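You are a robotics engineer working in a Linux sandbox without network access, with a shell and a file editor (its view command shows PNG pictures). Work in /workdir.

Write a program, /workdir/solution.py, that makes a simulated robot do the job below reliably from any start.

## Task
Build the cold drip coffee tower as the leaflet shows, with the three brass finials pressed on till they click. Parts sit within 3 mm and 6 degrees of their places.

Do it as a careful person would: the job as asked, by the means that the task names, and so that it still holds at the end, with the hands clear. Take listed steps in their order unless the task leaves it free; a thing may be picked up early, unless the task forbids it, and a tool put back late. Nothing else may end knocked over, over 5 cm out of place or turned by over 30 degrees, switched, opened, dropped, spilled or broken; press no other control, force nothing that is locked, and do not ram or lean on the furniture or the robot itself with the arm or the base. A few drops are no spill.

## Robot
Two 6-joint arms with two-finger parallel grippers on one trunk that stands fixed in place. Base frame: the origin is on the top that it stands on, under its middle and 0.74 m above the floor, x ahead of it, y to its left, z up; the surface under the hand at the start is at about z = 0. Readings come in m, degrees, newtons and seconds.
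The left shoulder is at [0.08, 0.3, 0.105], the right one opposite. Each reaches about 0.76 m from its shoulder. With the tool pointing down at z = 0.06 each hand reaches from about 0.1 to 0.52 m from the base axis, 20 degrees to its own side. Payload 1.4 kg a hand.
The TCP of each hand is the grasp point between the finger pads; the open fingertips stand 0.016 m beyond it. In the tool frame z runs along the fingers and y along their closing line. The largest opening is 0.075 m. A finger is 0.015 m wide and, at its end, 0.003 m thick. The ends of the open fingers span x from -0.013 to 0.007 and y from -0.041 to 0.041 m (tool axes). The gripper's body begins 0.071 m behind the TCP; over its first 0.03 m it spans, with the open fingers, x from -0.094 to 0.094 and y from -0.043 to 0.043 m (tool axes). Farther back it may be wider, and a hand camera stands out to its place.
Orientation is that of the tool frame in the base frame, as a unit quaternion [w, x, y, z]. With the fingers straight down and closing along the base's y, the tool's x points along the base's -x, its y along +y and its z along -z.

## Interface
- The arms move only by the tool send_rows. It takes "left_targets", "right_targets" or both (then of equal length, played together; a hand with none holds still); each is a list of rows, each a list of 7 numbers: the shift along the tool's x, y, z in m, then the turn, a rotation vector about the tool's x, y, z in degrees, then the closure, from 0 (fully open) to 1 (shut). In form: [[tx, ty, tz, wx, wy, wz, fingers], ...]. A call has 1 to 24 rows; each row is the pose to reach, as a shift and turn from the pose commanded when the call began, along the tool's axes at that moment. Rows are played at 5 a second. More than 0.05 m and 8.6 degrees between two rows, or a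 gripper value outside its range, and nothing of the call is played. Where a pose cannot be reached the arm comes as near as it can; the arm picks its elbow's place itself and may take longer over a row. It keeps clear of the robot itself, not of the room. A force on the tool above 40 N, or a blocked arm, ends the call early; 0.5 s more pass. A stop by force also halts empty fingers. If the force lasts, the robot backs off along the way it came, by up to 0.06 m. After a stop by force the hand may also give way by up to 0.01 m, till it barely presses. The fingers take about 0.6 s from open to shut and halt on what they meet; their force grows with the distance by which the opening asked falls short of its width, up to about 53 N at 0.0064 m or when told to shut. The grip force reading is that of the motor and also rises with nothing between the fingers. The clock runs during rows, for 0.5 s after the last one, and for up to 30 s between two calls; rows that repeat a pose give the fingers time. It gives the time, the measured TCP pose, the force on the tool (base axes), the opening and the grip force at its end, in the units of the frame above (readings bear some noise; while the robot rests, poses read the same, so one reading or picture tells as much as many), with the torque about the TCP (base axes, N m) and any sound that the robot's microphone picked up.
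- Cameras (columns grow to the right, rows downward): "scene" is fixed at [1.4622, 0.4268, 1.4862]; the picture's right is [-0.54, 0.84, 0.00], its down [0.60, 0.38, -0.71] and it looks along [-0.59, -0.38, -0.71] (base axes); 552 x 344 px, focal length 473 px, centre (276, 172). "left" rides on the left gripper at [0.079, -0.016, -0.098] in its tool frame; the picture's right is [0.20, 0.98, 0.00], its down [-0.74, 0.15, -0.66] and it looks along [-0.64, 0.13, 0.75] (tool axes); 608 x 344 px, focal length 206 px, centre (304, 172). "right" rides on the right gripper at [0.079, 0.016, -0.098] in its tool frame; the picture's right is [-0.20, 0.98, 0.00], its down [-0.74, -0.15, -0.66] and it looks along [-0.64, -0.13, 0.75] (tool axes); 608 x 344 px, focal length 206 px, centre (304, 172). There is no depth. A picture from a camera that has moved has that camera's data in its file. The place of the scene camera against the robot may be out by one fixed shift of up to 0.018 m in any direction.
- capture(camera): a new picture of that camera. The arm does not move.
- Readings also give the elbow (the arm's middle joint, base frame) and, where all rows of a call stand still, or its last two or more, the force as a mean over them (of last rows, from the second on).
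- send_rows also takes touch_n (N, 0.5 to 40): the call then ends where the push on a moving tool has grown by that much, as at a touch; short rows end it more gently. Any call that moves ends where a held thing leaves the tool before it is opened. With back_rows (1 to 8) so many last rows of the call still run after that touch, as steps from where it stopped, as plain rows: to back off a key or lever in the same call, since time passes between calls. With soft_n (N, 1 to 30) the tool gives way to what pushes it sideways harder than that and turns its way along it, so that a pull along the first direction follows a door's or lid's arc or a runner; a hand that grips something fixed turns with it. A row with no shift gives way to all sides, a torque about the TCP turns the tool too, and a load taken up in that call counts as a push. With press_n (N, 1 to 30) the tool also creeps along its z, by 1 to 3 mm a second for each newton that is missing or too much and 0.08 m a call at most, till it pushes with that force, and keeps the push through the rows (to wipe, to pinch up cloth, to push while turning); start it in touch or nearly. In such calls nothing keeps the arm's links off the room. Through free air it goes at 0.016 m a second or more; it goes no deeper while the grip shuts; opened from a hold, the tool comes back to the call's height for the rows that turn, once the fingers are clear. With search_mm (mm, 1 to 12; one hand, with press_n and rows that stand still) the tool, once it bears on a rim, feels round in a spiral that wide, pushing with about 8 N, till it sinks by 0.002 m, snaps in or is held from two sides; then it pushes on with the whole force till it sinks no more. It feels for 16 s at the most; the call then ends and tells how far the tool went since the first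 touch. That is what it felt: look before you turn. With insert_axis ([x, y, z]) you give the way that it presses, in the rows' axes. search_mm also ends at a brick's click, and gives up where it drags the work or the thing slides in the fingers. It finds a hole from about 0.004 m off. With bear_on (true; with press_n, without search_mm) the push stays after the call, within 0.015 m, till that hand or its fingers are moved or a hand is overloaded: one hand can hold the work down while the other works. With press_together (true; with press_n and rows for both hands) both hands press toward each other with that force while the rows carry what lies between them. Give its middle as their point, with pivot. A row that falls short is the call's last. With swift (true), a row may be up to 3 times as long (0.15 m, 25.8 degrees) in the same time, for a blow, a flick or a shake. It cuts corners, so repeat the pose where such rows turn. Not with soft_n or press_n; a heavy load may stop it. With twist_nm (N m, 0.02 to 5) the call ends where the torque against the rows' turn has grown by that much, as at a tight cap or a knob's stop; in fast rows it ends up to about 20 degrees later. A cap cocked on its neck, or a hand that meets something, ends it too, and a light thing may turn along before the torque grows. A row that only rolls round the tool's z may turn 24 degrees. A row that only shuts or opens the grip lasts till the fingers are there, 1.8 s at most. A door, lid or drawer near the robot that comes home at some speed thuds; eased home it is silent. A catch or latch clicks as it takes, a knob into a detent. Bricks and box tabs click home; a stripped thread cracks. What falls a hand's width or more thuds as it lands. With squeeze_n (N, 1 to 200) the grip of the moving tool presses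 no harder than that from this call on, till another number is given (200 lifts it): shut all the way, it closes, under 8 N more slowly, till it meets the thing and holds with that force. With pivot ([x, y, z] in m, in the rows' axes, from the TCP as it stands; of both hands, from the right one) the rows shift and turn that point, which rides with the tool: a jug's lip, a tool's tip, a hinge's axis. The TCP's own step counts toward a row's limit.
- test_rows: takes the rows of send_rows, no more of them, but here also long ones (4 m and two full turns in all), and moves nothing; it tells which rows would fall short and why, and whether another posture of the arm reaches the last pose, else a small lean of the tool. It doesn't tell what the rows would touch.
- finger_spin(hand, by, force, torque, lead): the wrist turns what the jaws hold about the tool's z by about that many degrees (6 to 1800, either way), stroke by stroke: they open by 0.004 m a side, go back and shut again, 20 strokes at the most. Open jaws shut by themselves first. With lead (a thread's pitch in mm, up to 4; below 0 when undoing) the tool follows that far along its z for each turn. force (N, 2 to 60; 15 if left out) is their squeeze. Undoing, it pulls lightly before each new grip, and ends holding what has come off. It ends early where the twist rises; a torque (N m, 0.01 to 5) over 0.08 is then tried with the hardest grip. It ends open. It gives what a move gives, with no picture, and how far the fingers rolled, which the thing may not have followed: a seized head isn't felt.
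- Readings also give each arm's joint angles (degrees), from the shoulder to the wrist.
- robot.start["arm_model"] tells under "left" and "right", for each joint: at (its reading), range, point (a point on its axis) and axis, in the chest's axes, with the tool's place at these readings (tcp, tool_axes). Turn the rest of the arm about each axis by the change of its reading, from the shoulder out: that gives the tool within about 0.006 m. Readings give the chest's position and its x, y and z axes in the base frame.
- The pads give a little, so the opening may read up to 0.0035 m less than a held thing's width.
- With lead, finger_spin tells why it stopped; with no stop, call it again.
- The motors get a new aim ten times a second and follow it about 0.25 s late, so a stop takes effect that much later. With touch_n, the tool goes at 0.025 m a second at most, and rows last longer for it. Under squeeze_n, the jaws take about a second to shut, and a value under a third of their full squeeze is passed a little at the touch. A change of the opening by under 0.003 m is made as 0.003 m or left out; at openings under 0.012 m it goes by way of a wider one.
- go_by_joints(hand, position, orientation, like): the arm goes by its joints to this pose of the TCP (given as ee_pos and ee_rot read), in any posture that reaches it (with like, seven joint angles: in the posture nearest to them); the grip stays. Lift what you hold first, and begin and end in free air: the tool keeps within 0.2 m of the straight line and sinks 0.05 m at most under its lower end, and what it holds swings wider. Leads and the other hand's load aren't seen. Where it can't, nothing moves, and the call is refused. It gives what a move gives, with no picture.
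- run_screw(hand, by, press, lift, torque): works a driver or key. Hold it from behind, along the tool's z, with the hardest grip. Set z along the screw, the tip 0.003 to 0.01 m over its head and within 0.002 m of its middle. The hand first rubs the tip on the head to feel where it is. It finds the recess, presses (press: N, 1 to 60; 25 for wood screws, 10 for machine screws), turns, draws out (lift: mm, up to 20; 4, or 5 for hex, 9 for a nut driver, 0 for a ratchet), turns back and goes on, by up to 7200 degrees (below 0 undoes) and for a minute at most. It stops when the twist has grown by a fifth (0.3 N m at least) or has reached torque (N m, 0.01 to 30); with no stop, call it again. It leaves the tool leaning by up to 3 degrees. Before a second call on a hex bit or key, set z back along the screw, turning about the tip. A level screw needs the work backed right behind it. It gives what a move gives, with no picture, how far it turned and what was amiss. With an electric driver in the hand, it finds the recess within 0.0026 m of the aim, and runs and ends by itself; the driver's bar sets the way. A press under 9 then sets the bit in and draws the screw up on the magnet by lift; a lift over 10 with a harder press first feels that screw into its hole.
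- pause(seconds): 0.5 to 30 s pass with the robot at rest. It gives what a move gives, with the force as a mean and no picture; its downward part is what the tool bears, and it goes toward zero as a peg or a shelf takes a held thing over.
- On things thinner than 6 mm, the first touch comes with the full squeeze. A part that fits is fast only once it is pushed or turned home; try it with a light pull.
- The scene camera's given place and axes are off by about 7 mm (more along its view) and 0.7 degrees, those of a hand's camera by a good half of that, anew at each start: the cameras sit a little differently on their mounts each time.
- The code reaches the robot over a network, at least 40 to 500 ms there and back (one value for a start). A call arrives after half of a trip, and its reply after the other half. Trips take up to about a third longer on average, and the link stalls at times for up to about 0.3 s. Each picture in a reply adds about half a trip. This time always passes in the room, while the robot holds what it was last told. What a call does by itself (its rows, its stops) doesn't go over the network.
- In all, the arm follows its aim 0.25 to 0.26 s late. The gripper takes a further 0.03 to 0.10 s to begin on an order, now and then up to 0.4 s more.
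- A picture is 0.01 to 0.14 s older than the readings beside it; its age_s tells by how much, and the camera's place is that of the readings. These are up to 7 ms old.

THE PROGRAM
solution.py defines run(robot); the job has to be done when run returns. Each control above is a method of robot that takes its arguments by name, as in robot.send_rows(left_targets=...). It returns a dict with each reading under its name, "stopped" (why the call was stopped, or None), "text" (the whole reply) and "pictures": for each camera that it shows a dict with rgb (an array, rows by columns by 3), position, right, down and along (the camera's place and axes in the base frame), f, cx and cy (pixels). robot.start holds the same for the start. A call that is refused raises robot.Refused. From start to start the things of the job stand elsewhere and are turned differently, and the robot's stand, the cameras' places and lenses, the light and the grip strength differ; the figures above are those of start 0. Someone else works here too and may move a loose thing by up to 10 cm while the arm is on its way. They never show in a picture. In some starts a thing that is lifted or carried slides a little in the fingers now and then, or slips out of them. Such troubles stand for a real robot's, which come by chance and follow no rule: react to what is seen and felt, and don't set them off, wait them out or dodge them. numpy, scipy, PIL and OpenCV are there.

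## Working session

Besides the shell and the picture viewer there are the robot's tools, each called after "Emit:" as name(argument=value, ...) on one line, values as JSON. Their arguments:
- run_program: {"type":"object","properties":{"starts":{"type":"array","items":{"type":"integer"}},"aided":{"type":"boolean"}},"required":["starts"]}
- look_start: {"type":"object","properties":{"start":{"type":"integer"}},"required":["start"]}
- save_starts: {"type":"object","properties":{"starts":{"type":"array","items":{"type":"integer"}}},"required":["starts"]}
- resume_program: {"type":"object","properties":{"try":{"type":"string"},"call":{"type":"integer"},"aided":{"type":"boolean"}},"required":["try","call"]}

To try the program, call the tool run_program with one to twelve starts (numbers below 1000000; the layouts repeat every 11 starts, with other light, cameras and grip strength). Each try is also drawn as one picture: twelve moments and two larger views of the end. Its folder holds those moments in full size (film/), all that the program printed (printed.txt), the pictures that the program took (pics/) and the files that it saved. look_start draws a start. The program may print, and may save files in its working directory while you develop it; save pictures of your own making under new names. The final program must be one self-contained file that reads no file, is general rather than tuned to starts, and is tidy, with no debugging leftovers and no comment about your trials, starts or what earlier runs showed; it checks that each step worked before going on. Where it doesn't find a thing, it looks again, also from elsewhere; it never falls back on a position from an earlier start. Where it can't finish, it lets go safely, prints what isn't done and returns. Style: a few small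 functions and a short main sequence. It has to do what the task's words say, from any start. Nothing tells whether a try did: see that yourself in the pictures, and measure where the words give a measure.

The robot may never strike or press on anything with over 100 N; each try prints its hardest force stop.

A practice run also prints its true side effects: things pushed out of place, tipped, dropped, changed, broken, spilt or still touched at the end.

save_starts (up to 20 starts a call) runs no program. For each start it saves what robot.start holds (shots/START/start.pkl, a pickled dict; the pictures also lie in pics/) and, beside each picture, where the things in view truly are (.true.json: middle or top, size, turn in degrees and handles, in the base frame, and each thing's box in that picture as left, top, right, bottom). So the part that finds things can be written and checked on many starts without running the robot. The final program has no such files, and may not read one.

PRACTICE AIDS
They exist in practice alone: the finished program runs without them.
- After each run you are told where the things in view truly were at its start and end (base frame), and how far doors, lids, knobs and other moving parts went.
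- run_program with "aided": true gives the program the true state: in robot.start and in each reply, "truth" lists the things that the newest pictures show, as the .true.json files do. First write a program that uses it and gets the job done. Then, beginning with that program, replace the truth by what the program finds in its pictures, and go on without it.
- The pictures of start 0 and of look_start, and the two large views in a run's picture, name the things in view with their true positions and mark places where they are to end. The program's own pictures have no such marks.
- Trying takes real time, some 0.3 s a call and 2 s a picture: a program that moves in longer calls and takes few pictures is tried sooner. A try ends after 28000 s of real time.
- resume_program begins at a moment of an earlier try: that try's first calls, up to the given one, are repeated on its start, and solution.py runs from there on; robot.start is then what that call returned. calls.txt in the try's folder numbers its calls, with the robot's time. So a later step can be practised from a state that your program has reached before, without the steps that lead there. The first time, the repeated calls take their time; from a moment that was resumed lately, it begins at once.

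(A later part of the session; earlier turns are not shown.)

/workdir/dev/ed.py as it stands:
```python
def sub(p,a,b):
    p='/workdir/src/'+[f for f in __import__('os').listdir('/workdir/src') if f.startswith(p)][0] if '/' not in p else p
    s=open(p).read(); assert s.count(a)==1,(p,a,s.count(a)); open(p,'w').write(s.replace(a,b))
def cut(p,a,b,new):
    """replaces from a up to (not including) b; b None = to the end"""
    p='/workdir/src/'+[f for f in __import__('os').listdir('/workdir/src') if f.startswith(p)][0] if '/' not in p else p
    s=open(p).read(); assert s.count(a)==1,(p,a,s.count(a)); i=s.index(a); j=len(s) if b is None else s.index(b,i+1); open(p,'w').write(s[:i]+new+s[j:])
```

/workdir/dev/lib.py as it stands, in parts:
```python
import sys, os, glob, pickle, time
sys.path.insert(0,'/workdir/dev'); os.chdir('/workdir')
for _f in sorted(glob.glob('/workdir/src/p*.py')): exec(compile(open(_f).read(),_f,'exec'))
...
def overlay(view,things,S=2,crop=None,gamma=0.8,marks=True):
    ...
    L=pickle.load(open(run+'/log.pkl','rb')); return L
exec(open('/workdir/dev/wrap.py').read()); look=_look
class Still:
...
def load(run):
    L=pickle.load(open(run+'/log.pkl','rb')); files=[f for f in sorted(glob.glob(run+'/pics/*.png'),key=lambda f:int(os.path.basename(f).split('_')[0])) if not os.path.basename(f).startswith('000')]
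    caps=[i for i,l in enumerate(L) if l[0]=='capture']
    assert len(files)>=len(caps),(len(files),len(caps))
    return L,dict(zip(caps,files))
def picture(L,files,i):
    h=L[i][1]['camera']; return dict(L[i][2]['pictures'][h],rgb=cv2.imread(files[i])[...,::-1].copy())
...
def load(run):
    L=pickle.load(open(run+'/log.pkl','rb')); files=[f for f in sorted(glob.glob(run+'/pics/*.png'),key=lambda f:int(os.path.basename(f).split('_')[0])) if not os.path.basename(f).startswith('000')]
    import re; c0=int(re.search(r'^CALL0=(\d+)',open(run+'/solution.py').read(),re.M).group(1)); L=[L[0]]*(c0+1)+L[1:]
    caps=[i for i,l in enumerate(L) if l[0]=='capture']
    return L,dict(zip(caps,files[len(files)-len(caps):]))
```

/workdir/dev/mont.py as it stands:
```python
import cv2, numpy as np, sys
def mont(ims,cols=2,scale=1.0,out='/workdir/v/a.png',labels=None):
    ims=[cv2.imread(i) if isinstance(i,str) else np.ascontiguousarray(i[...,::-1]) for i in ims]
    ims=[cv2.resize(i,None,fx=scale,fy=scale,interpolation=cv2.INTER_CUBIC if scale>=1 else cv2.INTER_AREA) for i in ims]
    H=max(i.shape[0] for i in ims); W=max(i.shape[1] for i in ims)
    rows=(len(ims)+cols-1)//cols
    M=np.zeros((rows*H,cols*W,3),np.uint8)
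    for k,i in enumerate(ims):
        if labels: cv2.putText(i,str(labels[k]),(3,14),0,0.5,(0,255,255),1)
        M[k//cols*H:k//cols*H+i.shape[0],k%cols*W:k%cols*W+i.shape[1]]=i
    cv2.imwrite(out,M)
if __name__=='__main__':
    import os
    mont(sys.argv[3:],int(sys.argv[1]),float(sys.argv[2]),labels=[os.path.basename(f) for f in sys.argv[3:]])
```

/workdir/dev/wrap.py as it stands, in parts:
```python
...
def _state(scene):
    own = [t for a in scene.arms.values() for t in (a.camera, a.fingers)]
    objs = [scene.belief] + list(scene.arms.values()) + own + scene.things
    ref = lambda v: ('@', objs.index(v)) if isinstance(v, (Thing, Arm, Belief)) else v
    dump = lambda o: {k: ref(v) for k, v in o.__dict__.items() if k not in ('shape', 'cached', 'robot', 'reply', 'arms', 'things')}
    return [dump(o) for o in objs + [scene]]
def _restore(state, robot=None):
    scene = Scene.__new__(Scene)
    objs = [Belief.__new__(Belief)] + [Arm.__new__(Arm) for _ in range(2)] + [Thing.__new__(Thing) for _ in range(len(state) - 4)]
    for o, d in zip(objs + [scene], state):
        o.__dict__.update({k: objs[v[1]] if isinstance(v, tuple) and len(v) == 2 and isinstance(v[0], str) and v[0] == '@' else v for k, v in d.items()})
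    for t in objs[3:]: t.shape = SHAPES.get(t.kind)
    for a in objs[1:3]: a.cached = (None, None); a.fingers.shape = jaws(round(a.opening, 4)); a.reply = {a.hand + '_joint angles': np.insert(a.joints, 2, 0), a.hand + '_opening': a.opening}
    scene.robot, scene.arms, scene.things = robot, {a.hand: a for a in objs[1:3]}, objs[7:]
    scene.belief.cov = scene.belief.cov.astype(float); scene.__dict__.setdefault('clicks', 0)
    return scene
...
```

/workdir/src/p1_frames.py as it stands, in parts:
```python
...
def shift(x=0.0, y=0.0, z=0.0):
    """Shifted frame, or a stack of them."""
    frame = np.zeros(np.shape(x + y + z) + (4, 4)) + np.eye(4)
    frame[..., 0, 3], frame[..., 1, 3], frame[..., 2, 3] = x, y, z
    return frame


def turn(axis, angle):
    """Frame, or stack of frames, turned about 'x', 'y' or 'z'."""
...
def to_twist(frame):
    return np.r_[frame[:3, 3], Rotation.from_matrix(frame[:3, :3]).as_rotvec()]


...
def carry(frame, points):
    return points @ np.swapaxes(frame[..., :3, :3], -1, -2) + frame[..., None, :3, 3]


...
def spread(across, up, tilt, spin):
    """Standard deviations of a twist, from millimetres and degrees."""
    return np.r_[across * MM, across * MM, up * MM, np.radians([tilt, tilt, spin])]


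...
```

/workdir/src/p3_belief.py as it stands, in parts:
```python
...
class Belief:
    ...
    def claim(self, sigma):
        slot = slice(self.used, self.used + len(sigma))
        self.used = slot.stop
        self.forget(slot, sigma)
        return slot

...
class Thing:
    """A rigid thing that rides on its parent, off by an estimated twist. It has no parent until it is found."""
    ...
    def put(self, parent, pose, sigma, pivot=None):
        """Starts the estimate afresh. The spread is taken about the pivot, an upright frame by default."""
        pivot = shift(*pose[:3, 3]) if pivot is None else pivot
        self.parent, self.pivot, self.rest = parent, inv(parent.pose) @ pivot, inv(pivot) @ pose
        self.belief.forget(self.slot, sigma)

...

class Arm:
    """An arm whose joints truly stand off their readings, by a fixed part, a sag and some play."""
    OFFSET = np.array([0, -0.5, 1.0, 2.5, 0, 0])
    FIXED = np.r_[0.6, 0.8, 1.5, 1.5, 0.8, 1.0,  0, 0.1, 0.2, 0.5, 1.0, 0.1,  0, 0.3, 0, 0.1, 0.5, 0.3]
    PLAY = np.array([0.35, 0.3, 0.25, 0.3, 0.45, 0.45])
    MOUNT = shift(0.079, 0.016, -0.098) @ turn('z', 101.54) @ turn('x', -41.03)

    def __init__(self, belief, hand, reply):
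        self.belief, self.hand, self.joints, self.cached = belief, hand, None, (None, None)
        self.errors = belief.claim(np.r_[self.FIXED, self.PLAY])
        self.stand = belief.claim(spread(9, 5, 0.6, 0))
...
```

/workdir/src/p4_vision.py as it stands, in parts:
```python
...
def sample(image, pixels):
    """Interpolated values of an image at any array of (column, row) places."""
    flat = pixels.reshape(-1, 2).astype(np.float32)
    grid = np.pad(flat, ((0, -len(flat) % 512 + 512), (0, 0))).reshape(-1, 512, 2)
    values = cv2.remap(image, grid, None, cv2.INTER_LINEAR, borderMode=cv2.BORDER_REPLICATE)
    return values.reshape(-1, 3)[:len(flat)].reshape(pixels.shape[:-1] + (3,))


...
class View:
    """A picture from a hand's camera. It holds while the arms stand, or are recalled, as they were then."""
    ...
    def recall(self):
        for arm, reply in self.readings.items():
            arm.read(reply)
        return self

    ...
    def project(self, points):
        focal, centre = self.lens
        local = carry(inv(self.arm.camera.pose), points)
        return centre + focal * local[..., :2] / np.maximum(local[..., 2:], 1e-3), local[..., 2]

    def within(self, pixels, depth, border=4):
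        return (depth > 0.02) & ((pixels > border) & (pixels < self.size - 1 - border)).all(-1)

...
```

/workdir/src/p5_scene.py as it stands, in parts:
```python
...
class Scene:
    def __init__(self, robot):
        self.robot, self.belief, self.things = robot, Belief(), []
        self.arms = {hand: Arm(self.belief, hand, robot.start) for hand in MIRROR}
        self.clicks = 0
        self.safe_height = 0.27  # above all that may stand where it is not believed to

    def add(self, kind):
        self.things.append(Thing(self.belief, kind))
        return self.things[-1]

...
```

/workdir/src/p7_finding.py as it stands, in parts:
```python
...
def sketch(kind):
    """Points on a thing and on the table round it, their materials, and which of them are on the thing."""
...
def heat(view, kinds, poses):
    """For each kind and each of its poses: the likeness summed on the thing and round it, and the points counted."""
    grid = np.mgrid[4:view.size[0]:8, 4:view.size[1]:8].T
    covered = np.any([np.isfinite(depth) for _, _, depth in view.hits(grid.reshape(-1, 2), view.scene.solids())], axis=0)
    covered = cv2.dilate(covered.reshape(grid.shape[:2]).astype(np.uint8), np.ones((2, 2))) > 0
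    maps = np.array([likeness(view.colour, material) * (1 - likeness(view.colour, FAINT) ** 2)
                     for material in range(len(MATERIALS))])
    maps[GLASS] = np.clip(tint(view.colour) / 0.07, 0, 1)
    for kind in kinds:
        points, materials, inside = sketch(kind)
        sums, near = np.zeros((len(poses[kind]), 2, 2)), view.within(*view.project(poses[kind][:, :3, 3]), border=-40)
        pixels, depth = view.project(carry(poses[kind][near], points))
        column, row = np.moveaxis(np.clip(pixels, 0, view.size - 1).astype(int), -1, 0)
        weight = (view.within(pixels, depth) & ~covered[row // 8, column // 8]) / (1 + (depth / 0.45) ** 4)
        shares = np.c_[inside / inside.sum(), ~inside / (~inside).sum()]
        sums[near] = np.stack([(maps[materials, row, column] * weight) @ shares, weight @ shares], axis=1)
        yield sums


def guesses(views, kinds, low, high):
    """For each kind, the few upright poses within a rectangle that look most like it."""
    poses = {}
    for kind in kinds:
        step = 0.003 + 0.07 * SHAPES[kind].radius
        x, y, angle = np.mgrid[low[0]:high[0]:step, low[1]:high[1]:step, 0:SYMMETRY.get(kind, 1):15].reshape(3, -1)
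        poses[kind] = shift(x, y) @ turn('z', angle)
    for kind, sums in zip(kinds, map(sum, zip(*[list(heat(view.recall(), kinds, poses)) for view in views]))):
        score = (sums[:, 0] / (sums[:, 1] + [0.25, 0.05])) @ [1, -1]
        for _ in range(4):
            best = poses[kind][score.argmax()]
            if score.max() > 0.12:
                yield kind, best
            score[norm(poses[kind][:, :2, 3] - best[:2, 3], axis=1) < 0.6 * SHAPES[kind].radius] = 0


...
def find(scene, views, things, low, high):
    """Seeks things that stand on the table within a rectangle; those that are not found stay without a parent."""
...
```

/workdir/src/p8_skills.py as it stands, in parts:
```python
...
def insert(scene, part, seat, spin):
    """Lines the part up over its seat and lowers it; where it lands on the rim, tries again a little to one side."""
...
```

View /workdir/v/a.png

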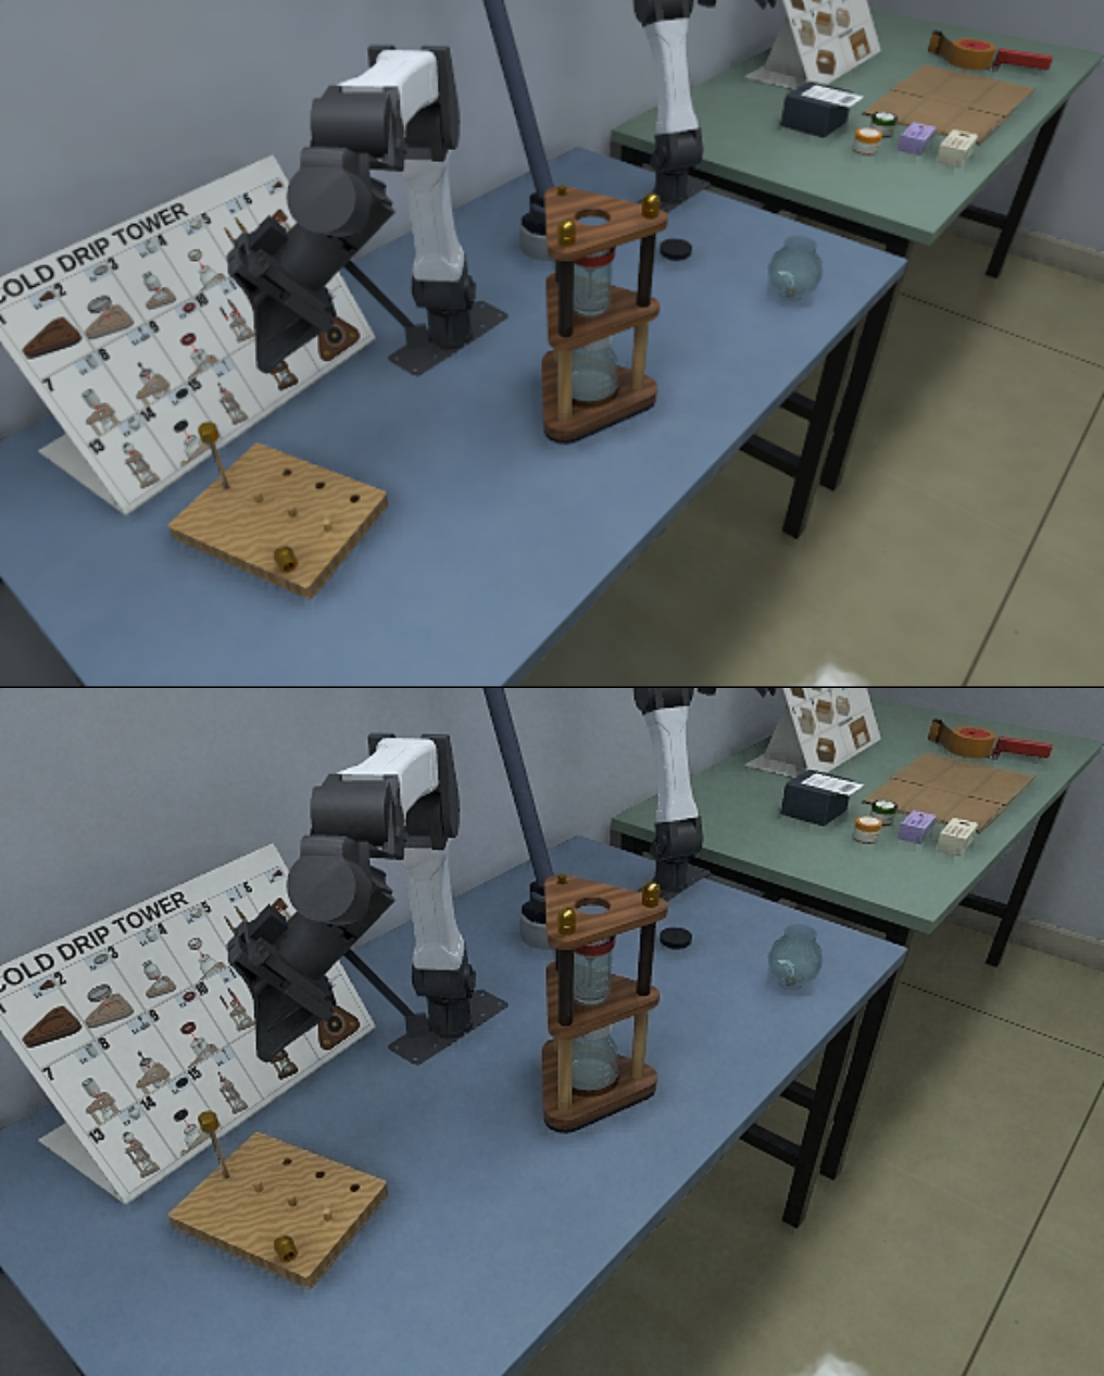

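```bash
cd /workdir; export OMP_NUM_THREADS=1 OPENBLAS_NUM_THREADS=1; ls shots | tr '\n' ' '; cat dev/f1.py | head -40; cat > /tmp/e.py <<'E'
import sys; sys.path.insert(0,'/workdir/dev')
from ed import *
sub('p3','''

class Arm:''','''

class Mast:
    """The bearer of the fixed camera."""
    RANGE = 3.0

    def __init__(self, belief, picture):
        self.camera, self.lens, self.table_colour = Thing(belief, 'camera'), belief.claim([0.009, 1.0, 1.0]), None
        pose = np.r_[np.transpose([picture[key] for key in ('right', 'down', 'along', 'position')]), [[0, 0, 0, 1]]]
        self.camera.put(belief, pose, spread(11, 11, 0.5, 0.5))


class Arm:''')
sub('p3',"    OFFSET = np.array","    RANGE = 0.45  # up to here its camera is trusted in a search\n    OFFSET = np.array")
sub('p5',"        self.clicks = 0\n","        self.mast, self.clicks = Mast(self.belief, robot.start['pictures']['scene']), 0\n")
cut('p7',"    for kind in kinds:\n        points, materials, inside = sketch(kind)","def guesses(",'''    for kind in kinds:
        points, materials, inside = sketch(kind)
        sums, near = np.zeros((len(poses[kind]), 2, 2)), view.within(*view.project(poses[kind][:, :3, 3]), border=-40)
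        shares = np.c_[inside / inside.sum(), ~inside / (~inside).sum()]
        for some in np.array_split(np.flatnonzero(near), 1 + near.sum() // 1000):
            pixels, depth = view.project(carry(poses[kind][some], points))
            column, row = np.moveaxis(np.clip(pixels, 0, view.size - 1).astype(int), -1, 0)
            weight = (view.within(pixels, depth) & ~covered[row // 8, column // 8]) / (1 + (depth / view.arm.RANGE) ** 4)
            sums[some] = np.stack([(maps[materials, row, column] * weight) @ shares, weight @ shares], axis=1)
        yield sums


''')
cut('p7',"    for kind, sums in zip(kinds, map(sum","        score = (sums",'''    totals = [0] * len(kinds)
    for view in views:
        totals = [total + sums for total, sums in zip(totals, heat(view.recall(), kinds, poses))]
    for kind, sums in zip(kinds, totals):
''')
sub('/workdir/dev/wrap.py',"""    objs = [scene.belief] + list(scene.arms.values()) + own + scene.things
    ref = lambda v: ('@', objs.index(v)) if isinstance(v, (Thing, Arm, Belief)) else v""","""    objs = [scene.belief] + list(scene.arms.values()) + own + scene.things + [scene.mast.camera, scene.mast]
    ref = lambda v: ('@', objs.index(v)) if isinstance(v, (Thing, Arm, Belief, Mast)) else v""")
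sub('/workdir/dev/wrap.py',"""    for o, d in zip(objs + [scene], state):""","""    mast = 'mast' in state[-1]
    if mast: objs[-1] = Mast.__new__(Mast)
    for o, d in zip(objs + [scene], state):""")
sub('/workdir/dev/wrap.py',"    for t in objs[3:]: t.shape","    if mast: objs = objs[:-2]\n    for t in objs[3:]: t.shape")
E
python3 /tmp/e.py; cat > dev/lf.py <<'E'
from lib import *
def say(*a): print(*a)
ims=[]
for s in [int(a) for a in sys.argv[1:]]:
    st=pickle.load(open(f'shots/{s}/start.pkl','rb')); sc=Scene(Still(st)); t=sc.add('leaflet'); v=View(sc,sc.mast,st['pictures']['scene']); t0=time.time()
    find(sc,[v],[t],(-0.2,-0.85),(0.58,0.3))
    print(s,t.known and (t.pose[:2,3].round(3),np.degrees(to_twist(t.pose)[5]).round(1)),round(time.time()-t0,1),sc.mast.table_colour)
    ims.append(overlay(v,[t],1))
mont(ims,3,1)
E
python3 dev/lf.py 0 1 2 3 4 5 6 7 8 9 10
```

```text
0 1 10 2 3 4 5 6 7 8 9 from lib import *
def test(s,pre='runs/009_start'):
    t0=time.time(); run=f'{pre}{s}'; g=views(run); sc=next(g); V=list(g); DEV['trials']=[]; out=[]
    for kinds in(['base','shelf','shelf'],['rack','leaflet'],['drip dish','funnel','filter','spreader','lid'],['carafe','coffee cylinder','globe']):
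        ts=[sc.add(k) for k in kinds]; find(sc,V,ts,(-0.2,-0.85),(0.58,0.3))
        for v in V:
            v.recall()
            for t in ts:
                if t.parent: v.fit(t,need=0.6)
        if kinds[0]=='rack' and ts[0].parent:
            for k,o in STOCK: sc.add(k).put(ts[0],ts[0].pose@o,spread(1.5,0,2*(k=='needle'),0))
    T=[truth_pose(t) for t in all_truth(f'runs/009_start{s}')]
    ok=[t for t in sc.things if t.parent and any(k==t.kind and norm(P[:2,3]-t.pose[:2,3])<0.025 for k,P in T)]
    A=np.array([complex(*t.pose[:2,3]) for t in ok]); B=np.array([min([complex(*P[:2,3]) for k,P in T if k==t.kind],key=lambda z:abs(z-a)) for t,a in zip(ok,A)])
    r=np.vdot(B-B.mean(),A-A.mean()); r/=abs(r); G=shift(A.mean().real,A.mean().imag)@turn('z',np.degrees(np.angle(r)))@shift(-B.mean().real,-B.mean().imag); T=[(k,G@P) for k,P in T]
    lf=[t for t in sc.things if t.kind=='leaflet'][0]; out.append(str(to_twist(lf.pose)[[0,1,5]].round(2)) if lf.parent else '')
    for t in sc.things:
        c=[P for k,P in T if k==t.kind]
        if not t.parent: out.append(f'{t.kind}: MISSING')
        elif c:
            e=min(norm(P[:2,3]-t.pose[:2,3]) for P in c)*1000
            if e>3 and t.kind not in('needle',): out.append(f'{t.kind} {e:.0f}')
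    tr={}
    for sh,k,P,w in DEV['trials']:
        t=[t for t in sc.things if t.kind==k and t.parent and norm(t.pose[:2,3]-P[:2,3])<0.012]; tr.setdefault(k,[]).append(f"{'*' if t else ''}{sh*100:.0f}/{w*100:.0f}")
    pickle.dump(state_of(sc),open(f'/tmp/found{s}.pkl','wb'))
    return f'{s} {time.time()-t0:.0f}s {out}\n   '+' | '.join(k[:7]+' '+' '.join(v) for k,v in tr.items())
if __name__=='__main__':
    import multiprocessing as mp
    with mp.Pool(2) as p:
        for r in p.imap(test,[int(a) for a in sys.argv[1:]]): print(r,flush=True)
0 False 0.5 [ 93.4268 114.3016 131.0855]
1 False 0.5 [ 88.6975 100.5643 117.0217]
2 False 0.6 [ 85.1134  98.1878 113.7094]
3 False 0.5 [ 70.0486  84.9848 100.4866]
4 False 0.5 [ 99.4187 111.7905 127.5946]
5 (array([-0.035, -0.618]), np.float64(3.8)) 0.7 [103.1771 122.6101 145.212 ]
6 (array([0.004, 0.148]), np.float64(29.5)) 0.5 [ 91.0064 107.5233 129.1636]
7 False 0.5 [ 76.068   89.8891 103.076 ]
8 False 0.6 [ 81.0735  94.1357 114.4082]
9 False 0.6 [ 89.0164 100.1891 119.6426]
10 False 0.5 [ 77.5995  91.8266 109.5972]
```

View /workdir/v/a.png

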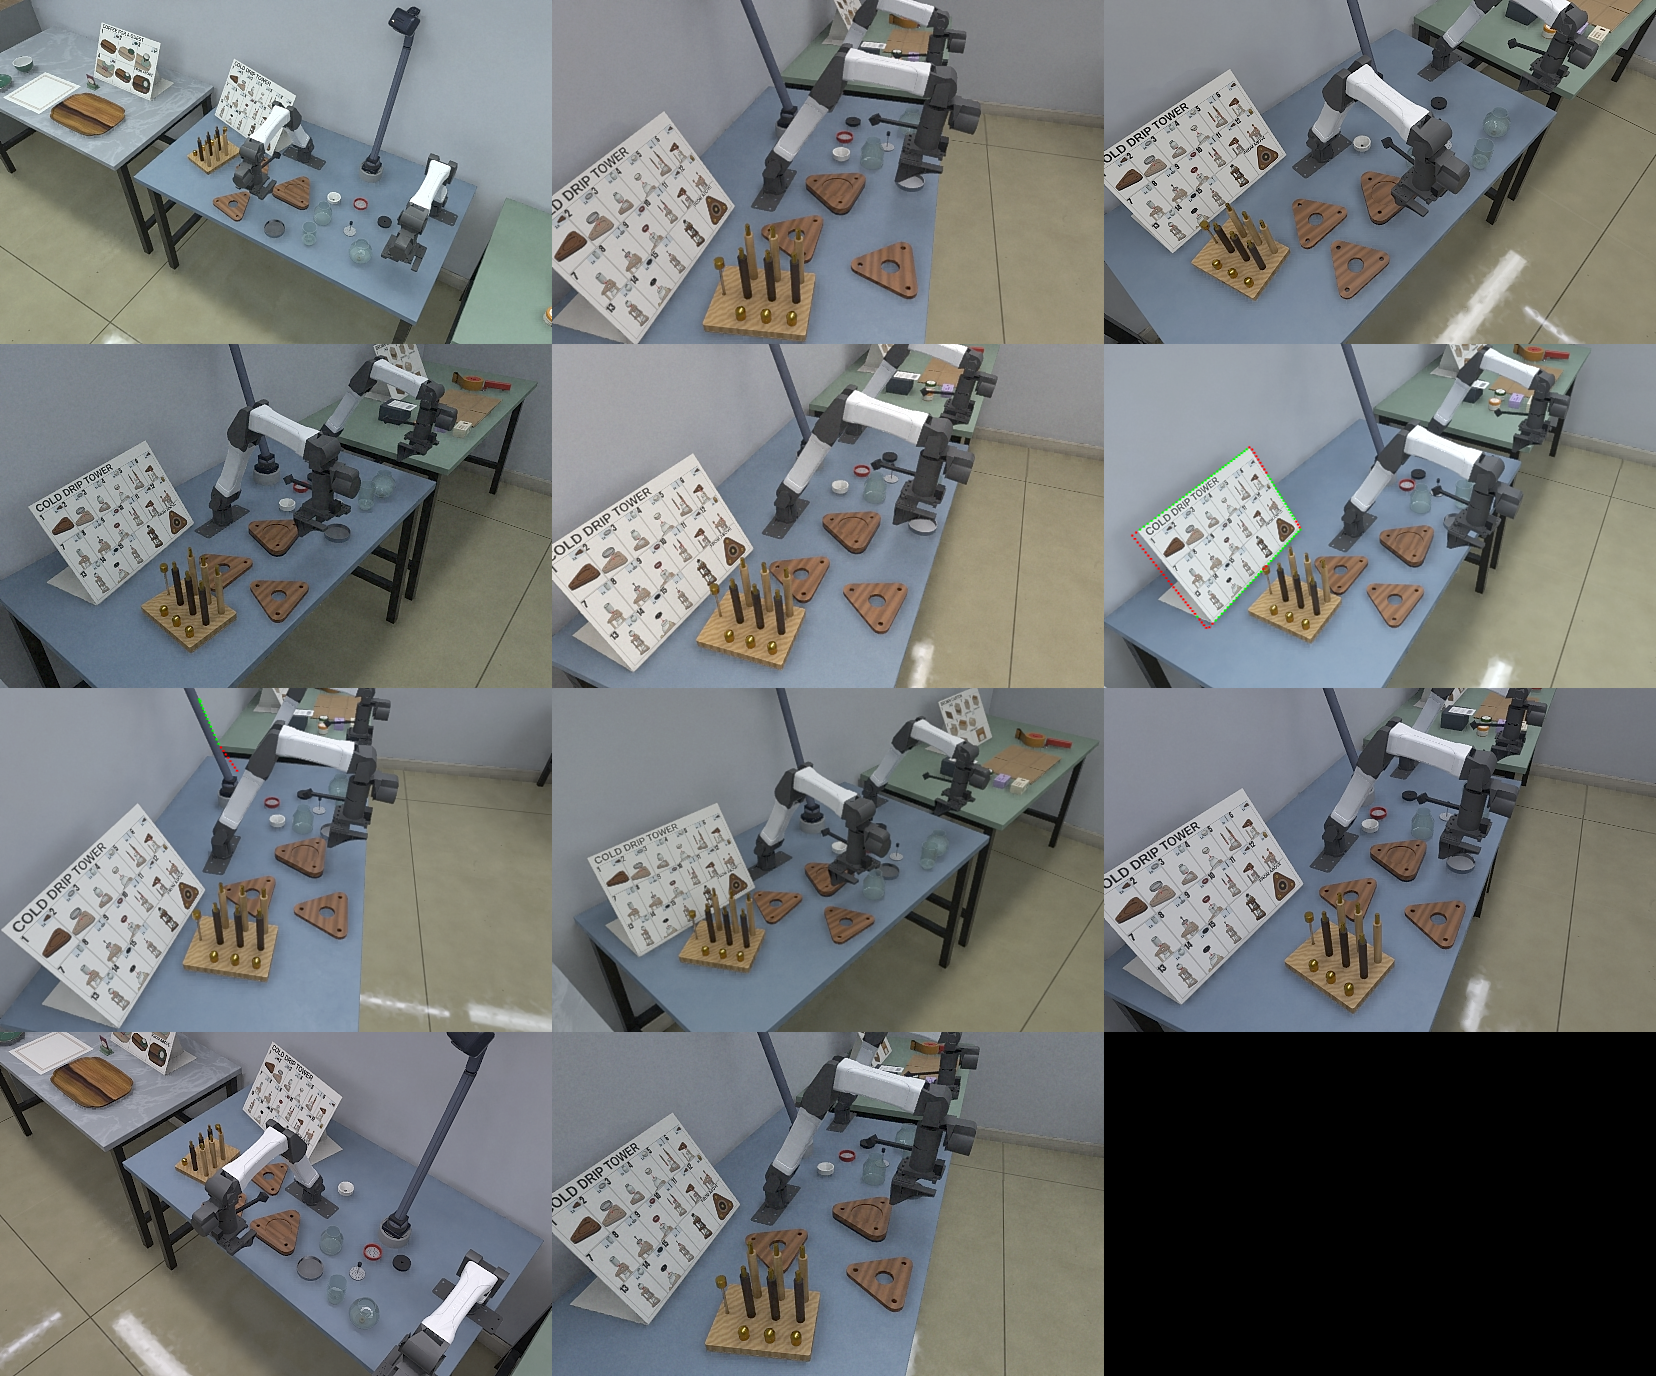

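```bash
cd /workdir; export OMP_NUM_THREADS=1 OPENBLAS_NUM_THREADS=1; cat > dev/lf2.py <<'E'
from lib import *
from scipy.optimize import least_squares
# corners read from the montage: top-left, top-right, bottom-right, bottom-left
C={3:[(28,502-344),(146,440-344),(193,531-344),(98,604-344)],5:[(1140-1104,532-344),(1251-1104,448-344),(1298-1104,527-344),(1211-1104,627-344)],
6:[(0,928-688),(137,803-688),(206,891-688),(115,1030-688)],7:[(588-552,849-688),(718-552,803-688),(754-552,896-688),(637-552,956-688)]}
for s,c in C.items():
    st=pickle.load(open(f'shots/{s}/start.pkl','rb')); sc=Scene(Still(st)); v=View(sc,sc.mast,st['pictures']['scene'])
    def P(p): return carry(shift(p[0],p[1])@turn('z',p[2]),np.array([[-p[4],-p[3],p[5]],[-p[4],p[3],p[5]],[0,p[3],0],[0,-p[3],0]]))
    r=least_squares(lambda p:(v.project(P(p))[0]-c).ravel(),[0,-0.6,0,0.21,0.14,0.27]); print(s,r.x.round(3),abs(r.fun).max().round(1))
    q=P(r.x); m=q.mean(0); ins=np.concatenate([np.linspace(a,b,20) for a,b in zip(q,np.roll(q,1,0))])
    for k in (0.95,0.6,1.1):
        col=sample(v.colour,v.project(m+(ins-m)*k)[0]); print('   ',k,np.percentile(col,[15,50,85],axis=0).T.round(2).tolist())
    col=v.colour[10:60,150:200].reshape(-1,3); print('    wall',np.median(col,axis=0))
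E
python3 dev/lf2.py
```

```text
3 [ 0.059 -0.588  7.395  0.195  0.153  0.27 ] 1.4
    0.95 [[0.08, 0.13, 0.14], [-0.16, -0.15, -0.07], [-0.08, 0.5, 0.56]]
    0.6 [[0.13, 0.14, 0.14], [-0.16, -0.16, -0.15], [0.35, 0.55, 0.56]]
    1.1 [[-0.01, 0.09, 0.11], [-0.09, -0.08, 0.01], [-0.09, 0.05, 0.17]]
    wall [ 0.1005 -0.0863  0.221 ]
5 [-0.076 -0.581  5.925  0.214  0.129  0.272] 1.3
    0.95 [[0.13, 0.13, 0.14], [-0.16, -0.16, -0.15], [0.34, 0.47, 0.51]]
    0.6 [[0.13, 0.13, 0.14], [-0.16, -0.16, -0.15], [0.33, 0.51, 0.53]]
    1.1 [[-0.01, 0.09, 0.1], [-0.09, -0.08, 0.01], [-0.12, 0.0, 0.13]]
    wall [ 0.0982 -0.0903  0.1498]
6 [ 0.032 -0.673 -4.784  0.21   0.148  0.266] 1.3
    0.95 [[0.13, 0.14, 0.14], [-0.16, -0.16, -0.16], [0.39, 0.48, 0.53]]
    0.6 [[0.14, 0.14, 0.14], [-0.17, -0.16, -0.16], [0.42, 0.53, 0.54]]
    1.1 [[-0.01, 0.02, 0.11], [-0.09, -0.02, 0.01], [-0.16, -0.06, 0.13]]
    wall [ 0.098  -0.0906  0.17  ]
7 [ 0.123 -0.632 -6.96   0.198  0.155  0.282] 0.3
    0.95 [[0.12, 0.14, 0.15], [-0.16, -0.15, -0.12], [-0.04, 0.46, 0.58]]
    0.6 [[0.14, 0.14, 0.14], [-0.16, -0.15, -0.15], [0.42, 0.57, 0.59]]
    1.1 [[0.0, 0.1, 0.16], [-0.17, -0.08, 0.01], [-0.27, 0.07, 0.19]]
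    wall [ 0.1057 -0.0882  0.2528]
```

```bash
cd /workdir; ls; wc -l src/*; ls runs | tail -20; cat src/p1*
```

```text
__pycache__
dev
pics
runs
say.txt
shots
solution.py
src
start0
v
  149 src/p1_frames.py
  166 src/p2_shapes.py
  169 src/p3_belief.py
  220 src/p4_vision.py
  174 src/p5_scene.py
   86 src/p6_motion.py
  164 src/p7_finding.py
  248 src/p8_skills.py
   96 src/p9_main.py
 1472 total
016_start3
017_start3
017_start4
017_start5
018_start10
018_start6
019_start10
019_start6
020_start6
021_start11
021_start12
021_start13
021_start14
021_start15
021_start16
021_start17
021_start18
021_start19
021_start20
021_start21
"""Builds the cold drip coffee tower with the right hand while the left hand's camera looks on.

The parts are known by their shapes. Their outlines are fitted to the hand cameras' pictures, and one
Kalman filter keeps the places of all parts together with the errors of the arms and cameras.
Lengths are in metres and angles in degrees unless a name or comment says otherwise.
"""
import collections
import functools
import itertools

import cv2
import numpy as np
from numpy.linalg import inv, norm
from scipy.spatial import ConvexHull
from scipy.spatial.transform import Rotation

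MM = 0.001
RANDOM = np.random.default_rng(0)


class Trouble(Exception):
    """A step did not work."""


class Unreachable(Trouble):
    """The arm cannot get there, and has not moved."""


class Missing(Trouble):
    """A thing is not where it was believed to be."""


class Slipped(Trouble):
    """The part has left the fingers."""


# ---------------------------------------------------------------- frames

def shift(x=0.0, y=0.0, z=0.0):
    """Shifted frame, or a stack of them."""
    frame = np.zeros(np.shape(x + y + z) + (4, 4)) + np.eye(4)
    frame[..., 0, 3], frame[..., 1, 3], frame[..., 2, 3] = x, y, z
    return frame


def turn(axis, angle):
    """Frame, or stack of frames, turned about 'x', 'y' or 'z'."""
    i, j = {'x': (1, 2), 'y': (2, 0), 'z': (0, 1)}[axis]
    frame = np.zeros(np.shape(angle) + (4, 4)) + np.eye(4)
    frame[..., i, i] = frame[..., j, j] = np.cos(np.radians(angle))
    frame[..., j, i] = np.sin(np.radians(angle))
    frame[..., i, j] = -frame[..., j, i]
    return frame


def from_twist(twist):
    """Frame of a shift and a rotation vector in radians."""
    frame = shift(*twist[:3])
    frame[:3, :3] = cv2.Rodrigues(np.array(twist[3:], float))[0]
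    return frame


def to_twist(frame):
    return np.r_[frame[:3, 3], Rotation.from_matrix(frame[:3, :3]).as_rotvec()]


def adjoint(frame):
    """Takes a small twist about a frame to the same twist about the origin."""
    matrix = np.kron(np.eye(2), frame[:3, :3])
    matrix[:3, 3:] = np.cross(frame[:3, 3], frame[:3, :3].T).T
    return matrix


def carry(frame, points):
    return points @ np.swapaxes(frame[..., :3, :3], -1, -2) + frame[..., None, :3, 3]


def unit(vectors):
    return vectors / (norm(vectors, axis=-1, keepdims=True) + 1e-12)


def lean(frame):
    """Angle between a frame's z axis and the vertical."""
    return np.degrees(np.arccos(np.clip(frame[2, 2], -1, 1)))


def spread(across, up, tilt, spin):
    """Standard deviations of a twist, from millimetres and degrees."""
    return np.r_[across * MM, across * MM, up * MM, np.radians([tilt, tilt, spin])]


def pointing(heading, tilt):
    """Tool tilted from straight down toward a heading, jaws level and the camera on the low side."""
    return turn('z', heading) @ turn('y', 180 - tilt)


# ---------------------------------------------------------------- kinematics

JOINTS = [('z', shift(0.06, -0.3, 0.105)), ('y', shift(x=0.02)), ('y', shift(z=0.264)),
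          ('y', shift(-0.06, 0, 0.245)), ('x', shift(z=0.074)), ('y', shift())]
SHOULDER = JOINTS[0][1][:2, 3]
FLANGE = turn('x', -90) @ shift(0.044, 0, 0.1664)
LIMITS = np.array([[-148, -88, 2, -88, 12, -118], [173, 118, 175, 88, 168, 118]])
STIFFNESS = np.radians([80, 80, 80, 10, 10, 10])  # N m per degree
MIRROR = {'right': np.eye(4), 'left': np.diag([1.0, -1, 1, 1])}


def forward(hand, joints):
    """Frames of the six links and of the tool, for one posture or a stack of them."""
    frames = [np.eye(4)]
    for (axis, offset), angle in zip(JOINTS, np.asarray(joints).T):
        frames.append(frames[-1] @ offset @ turn(axis, angle))
    return [MIRROR[hand] @ frame @ MIRROR[hand] for frame in frames[1:] + [frames[-1] @ FLANGE]]


def inverse(hand, tool):
    """Elbow-up joint angles for a tool frame or a stack of them; NaN where there are none."""
    wrist = inv(JOINTS[0][1]) @ MIRROR[hand] @ tool @ MIRROR[hand] @ inv(FLANGE)
    heading = np.degrees(np.arctan2(wrist[..., 1, 3], wrist[..., 0, 3]))
    wrist = turn('z', -heading) @ wrist
    pitch = (np.arctan2(wrist[..., 0, 1], wrist[..., 2, 1]) + np.pi / 2) % (2 * np.pi) - np.pi / 2
    out = wrist[..., 0, 3] - 0.02 - 0.074 * np.sin(pitch)
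    up = wrist[..., 2, 3] - 0.074 * np.cos(pitch)
    upper, fore = 0.264, np.hypot(0.06, 0.245)
    cosine = (out ** 2 + up ** 2 - upper ** 2 - fore ** 2) / (2 * upper * fore)
    bend = np.arccos(np.where(abs(cosine) < 0.98, cosine, np.nan))
    shoulder = np.arctan2(out, up) - np.arctan2(fore * np.sin(bend), upper + fore * np.cos(bend))
    elbow = bend + np.arctan2(0.06, 0.245)
    return np.degrees(np.stack([np.radians(heading), shoulder, elbow, pitch - shoulder - elbow,
                                np.arccos(np.clip(wrist[..., 1, 1], -1, 1)),
                                np.arctan2(wrist[..., 1, 0], -wrist[..., 1, 2])], -1))


def joint_twists(hand, frames):
    """The twist about the origin that one radian of each joint gives the tool, as columns."""
    axes = np.array([frame[:3, 'xyz'.index(axis)] * (1 if axis == 'y' else MIRROR[hand][1, 1])
                     for (axis, _), frame in zip(JOINTS, frames)])
    return np.c_[np.cross([frame[:3, 3] for frame in frames[:6]], axes), axes].T


def gravity_torques(hand, joints):
    frames = forward(hand, joints)
    twists, at = joint_twists(hand, frames), [frame[:3, 3] for frame in frames]
    masses = [(2, 1.4, (at[1] + at[2]) / 2), (3, 1.0, (at[2] + at[3]) / 2), (4, 0.85, at[4]),
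              (6, 0.8, (frames[6] @ [-0.04, 0, -0.1, 1])[:3])]
    return sum((np.arange(6) < moved_by) * (np.array([0, 0, -1, -y, x, 0]) @ twists) * 9.81 * mass
               for moved_by, mass, (x, y, _) in masses)
```

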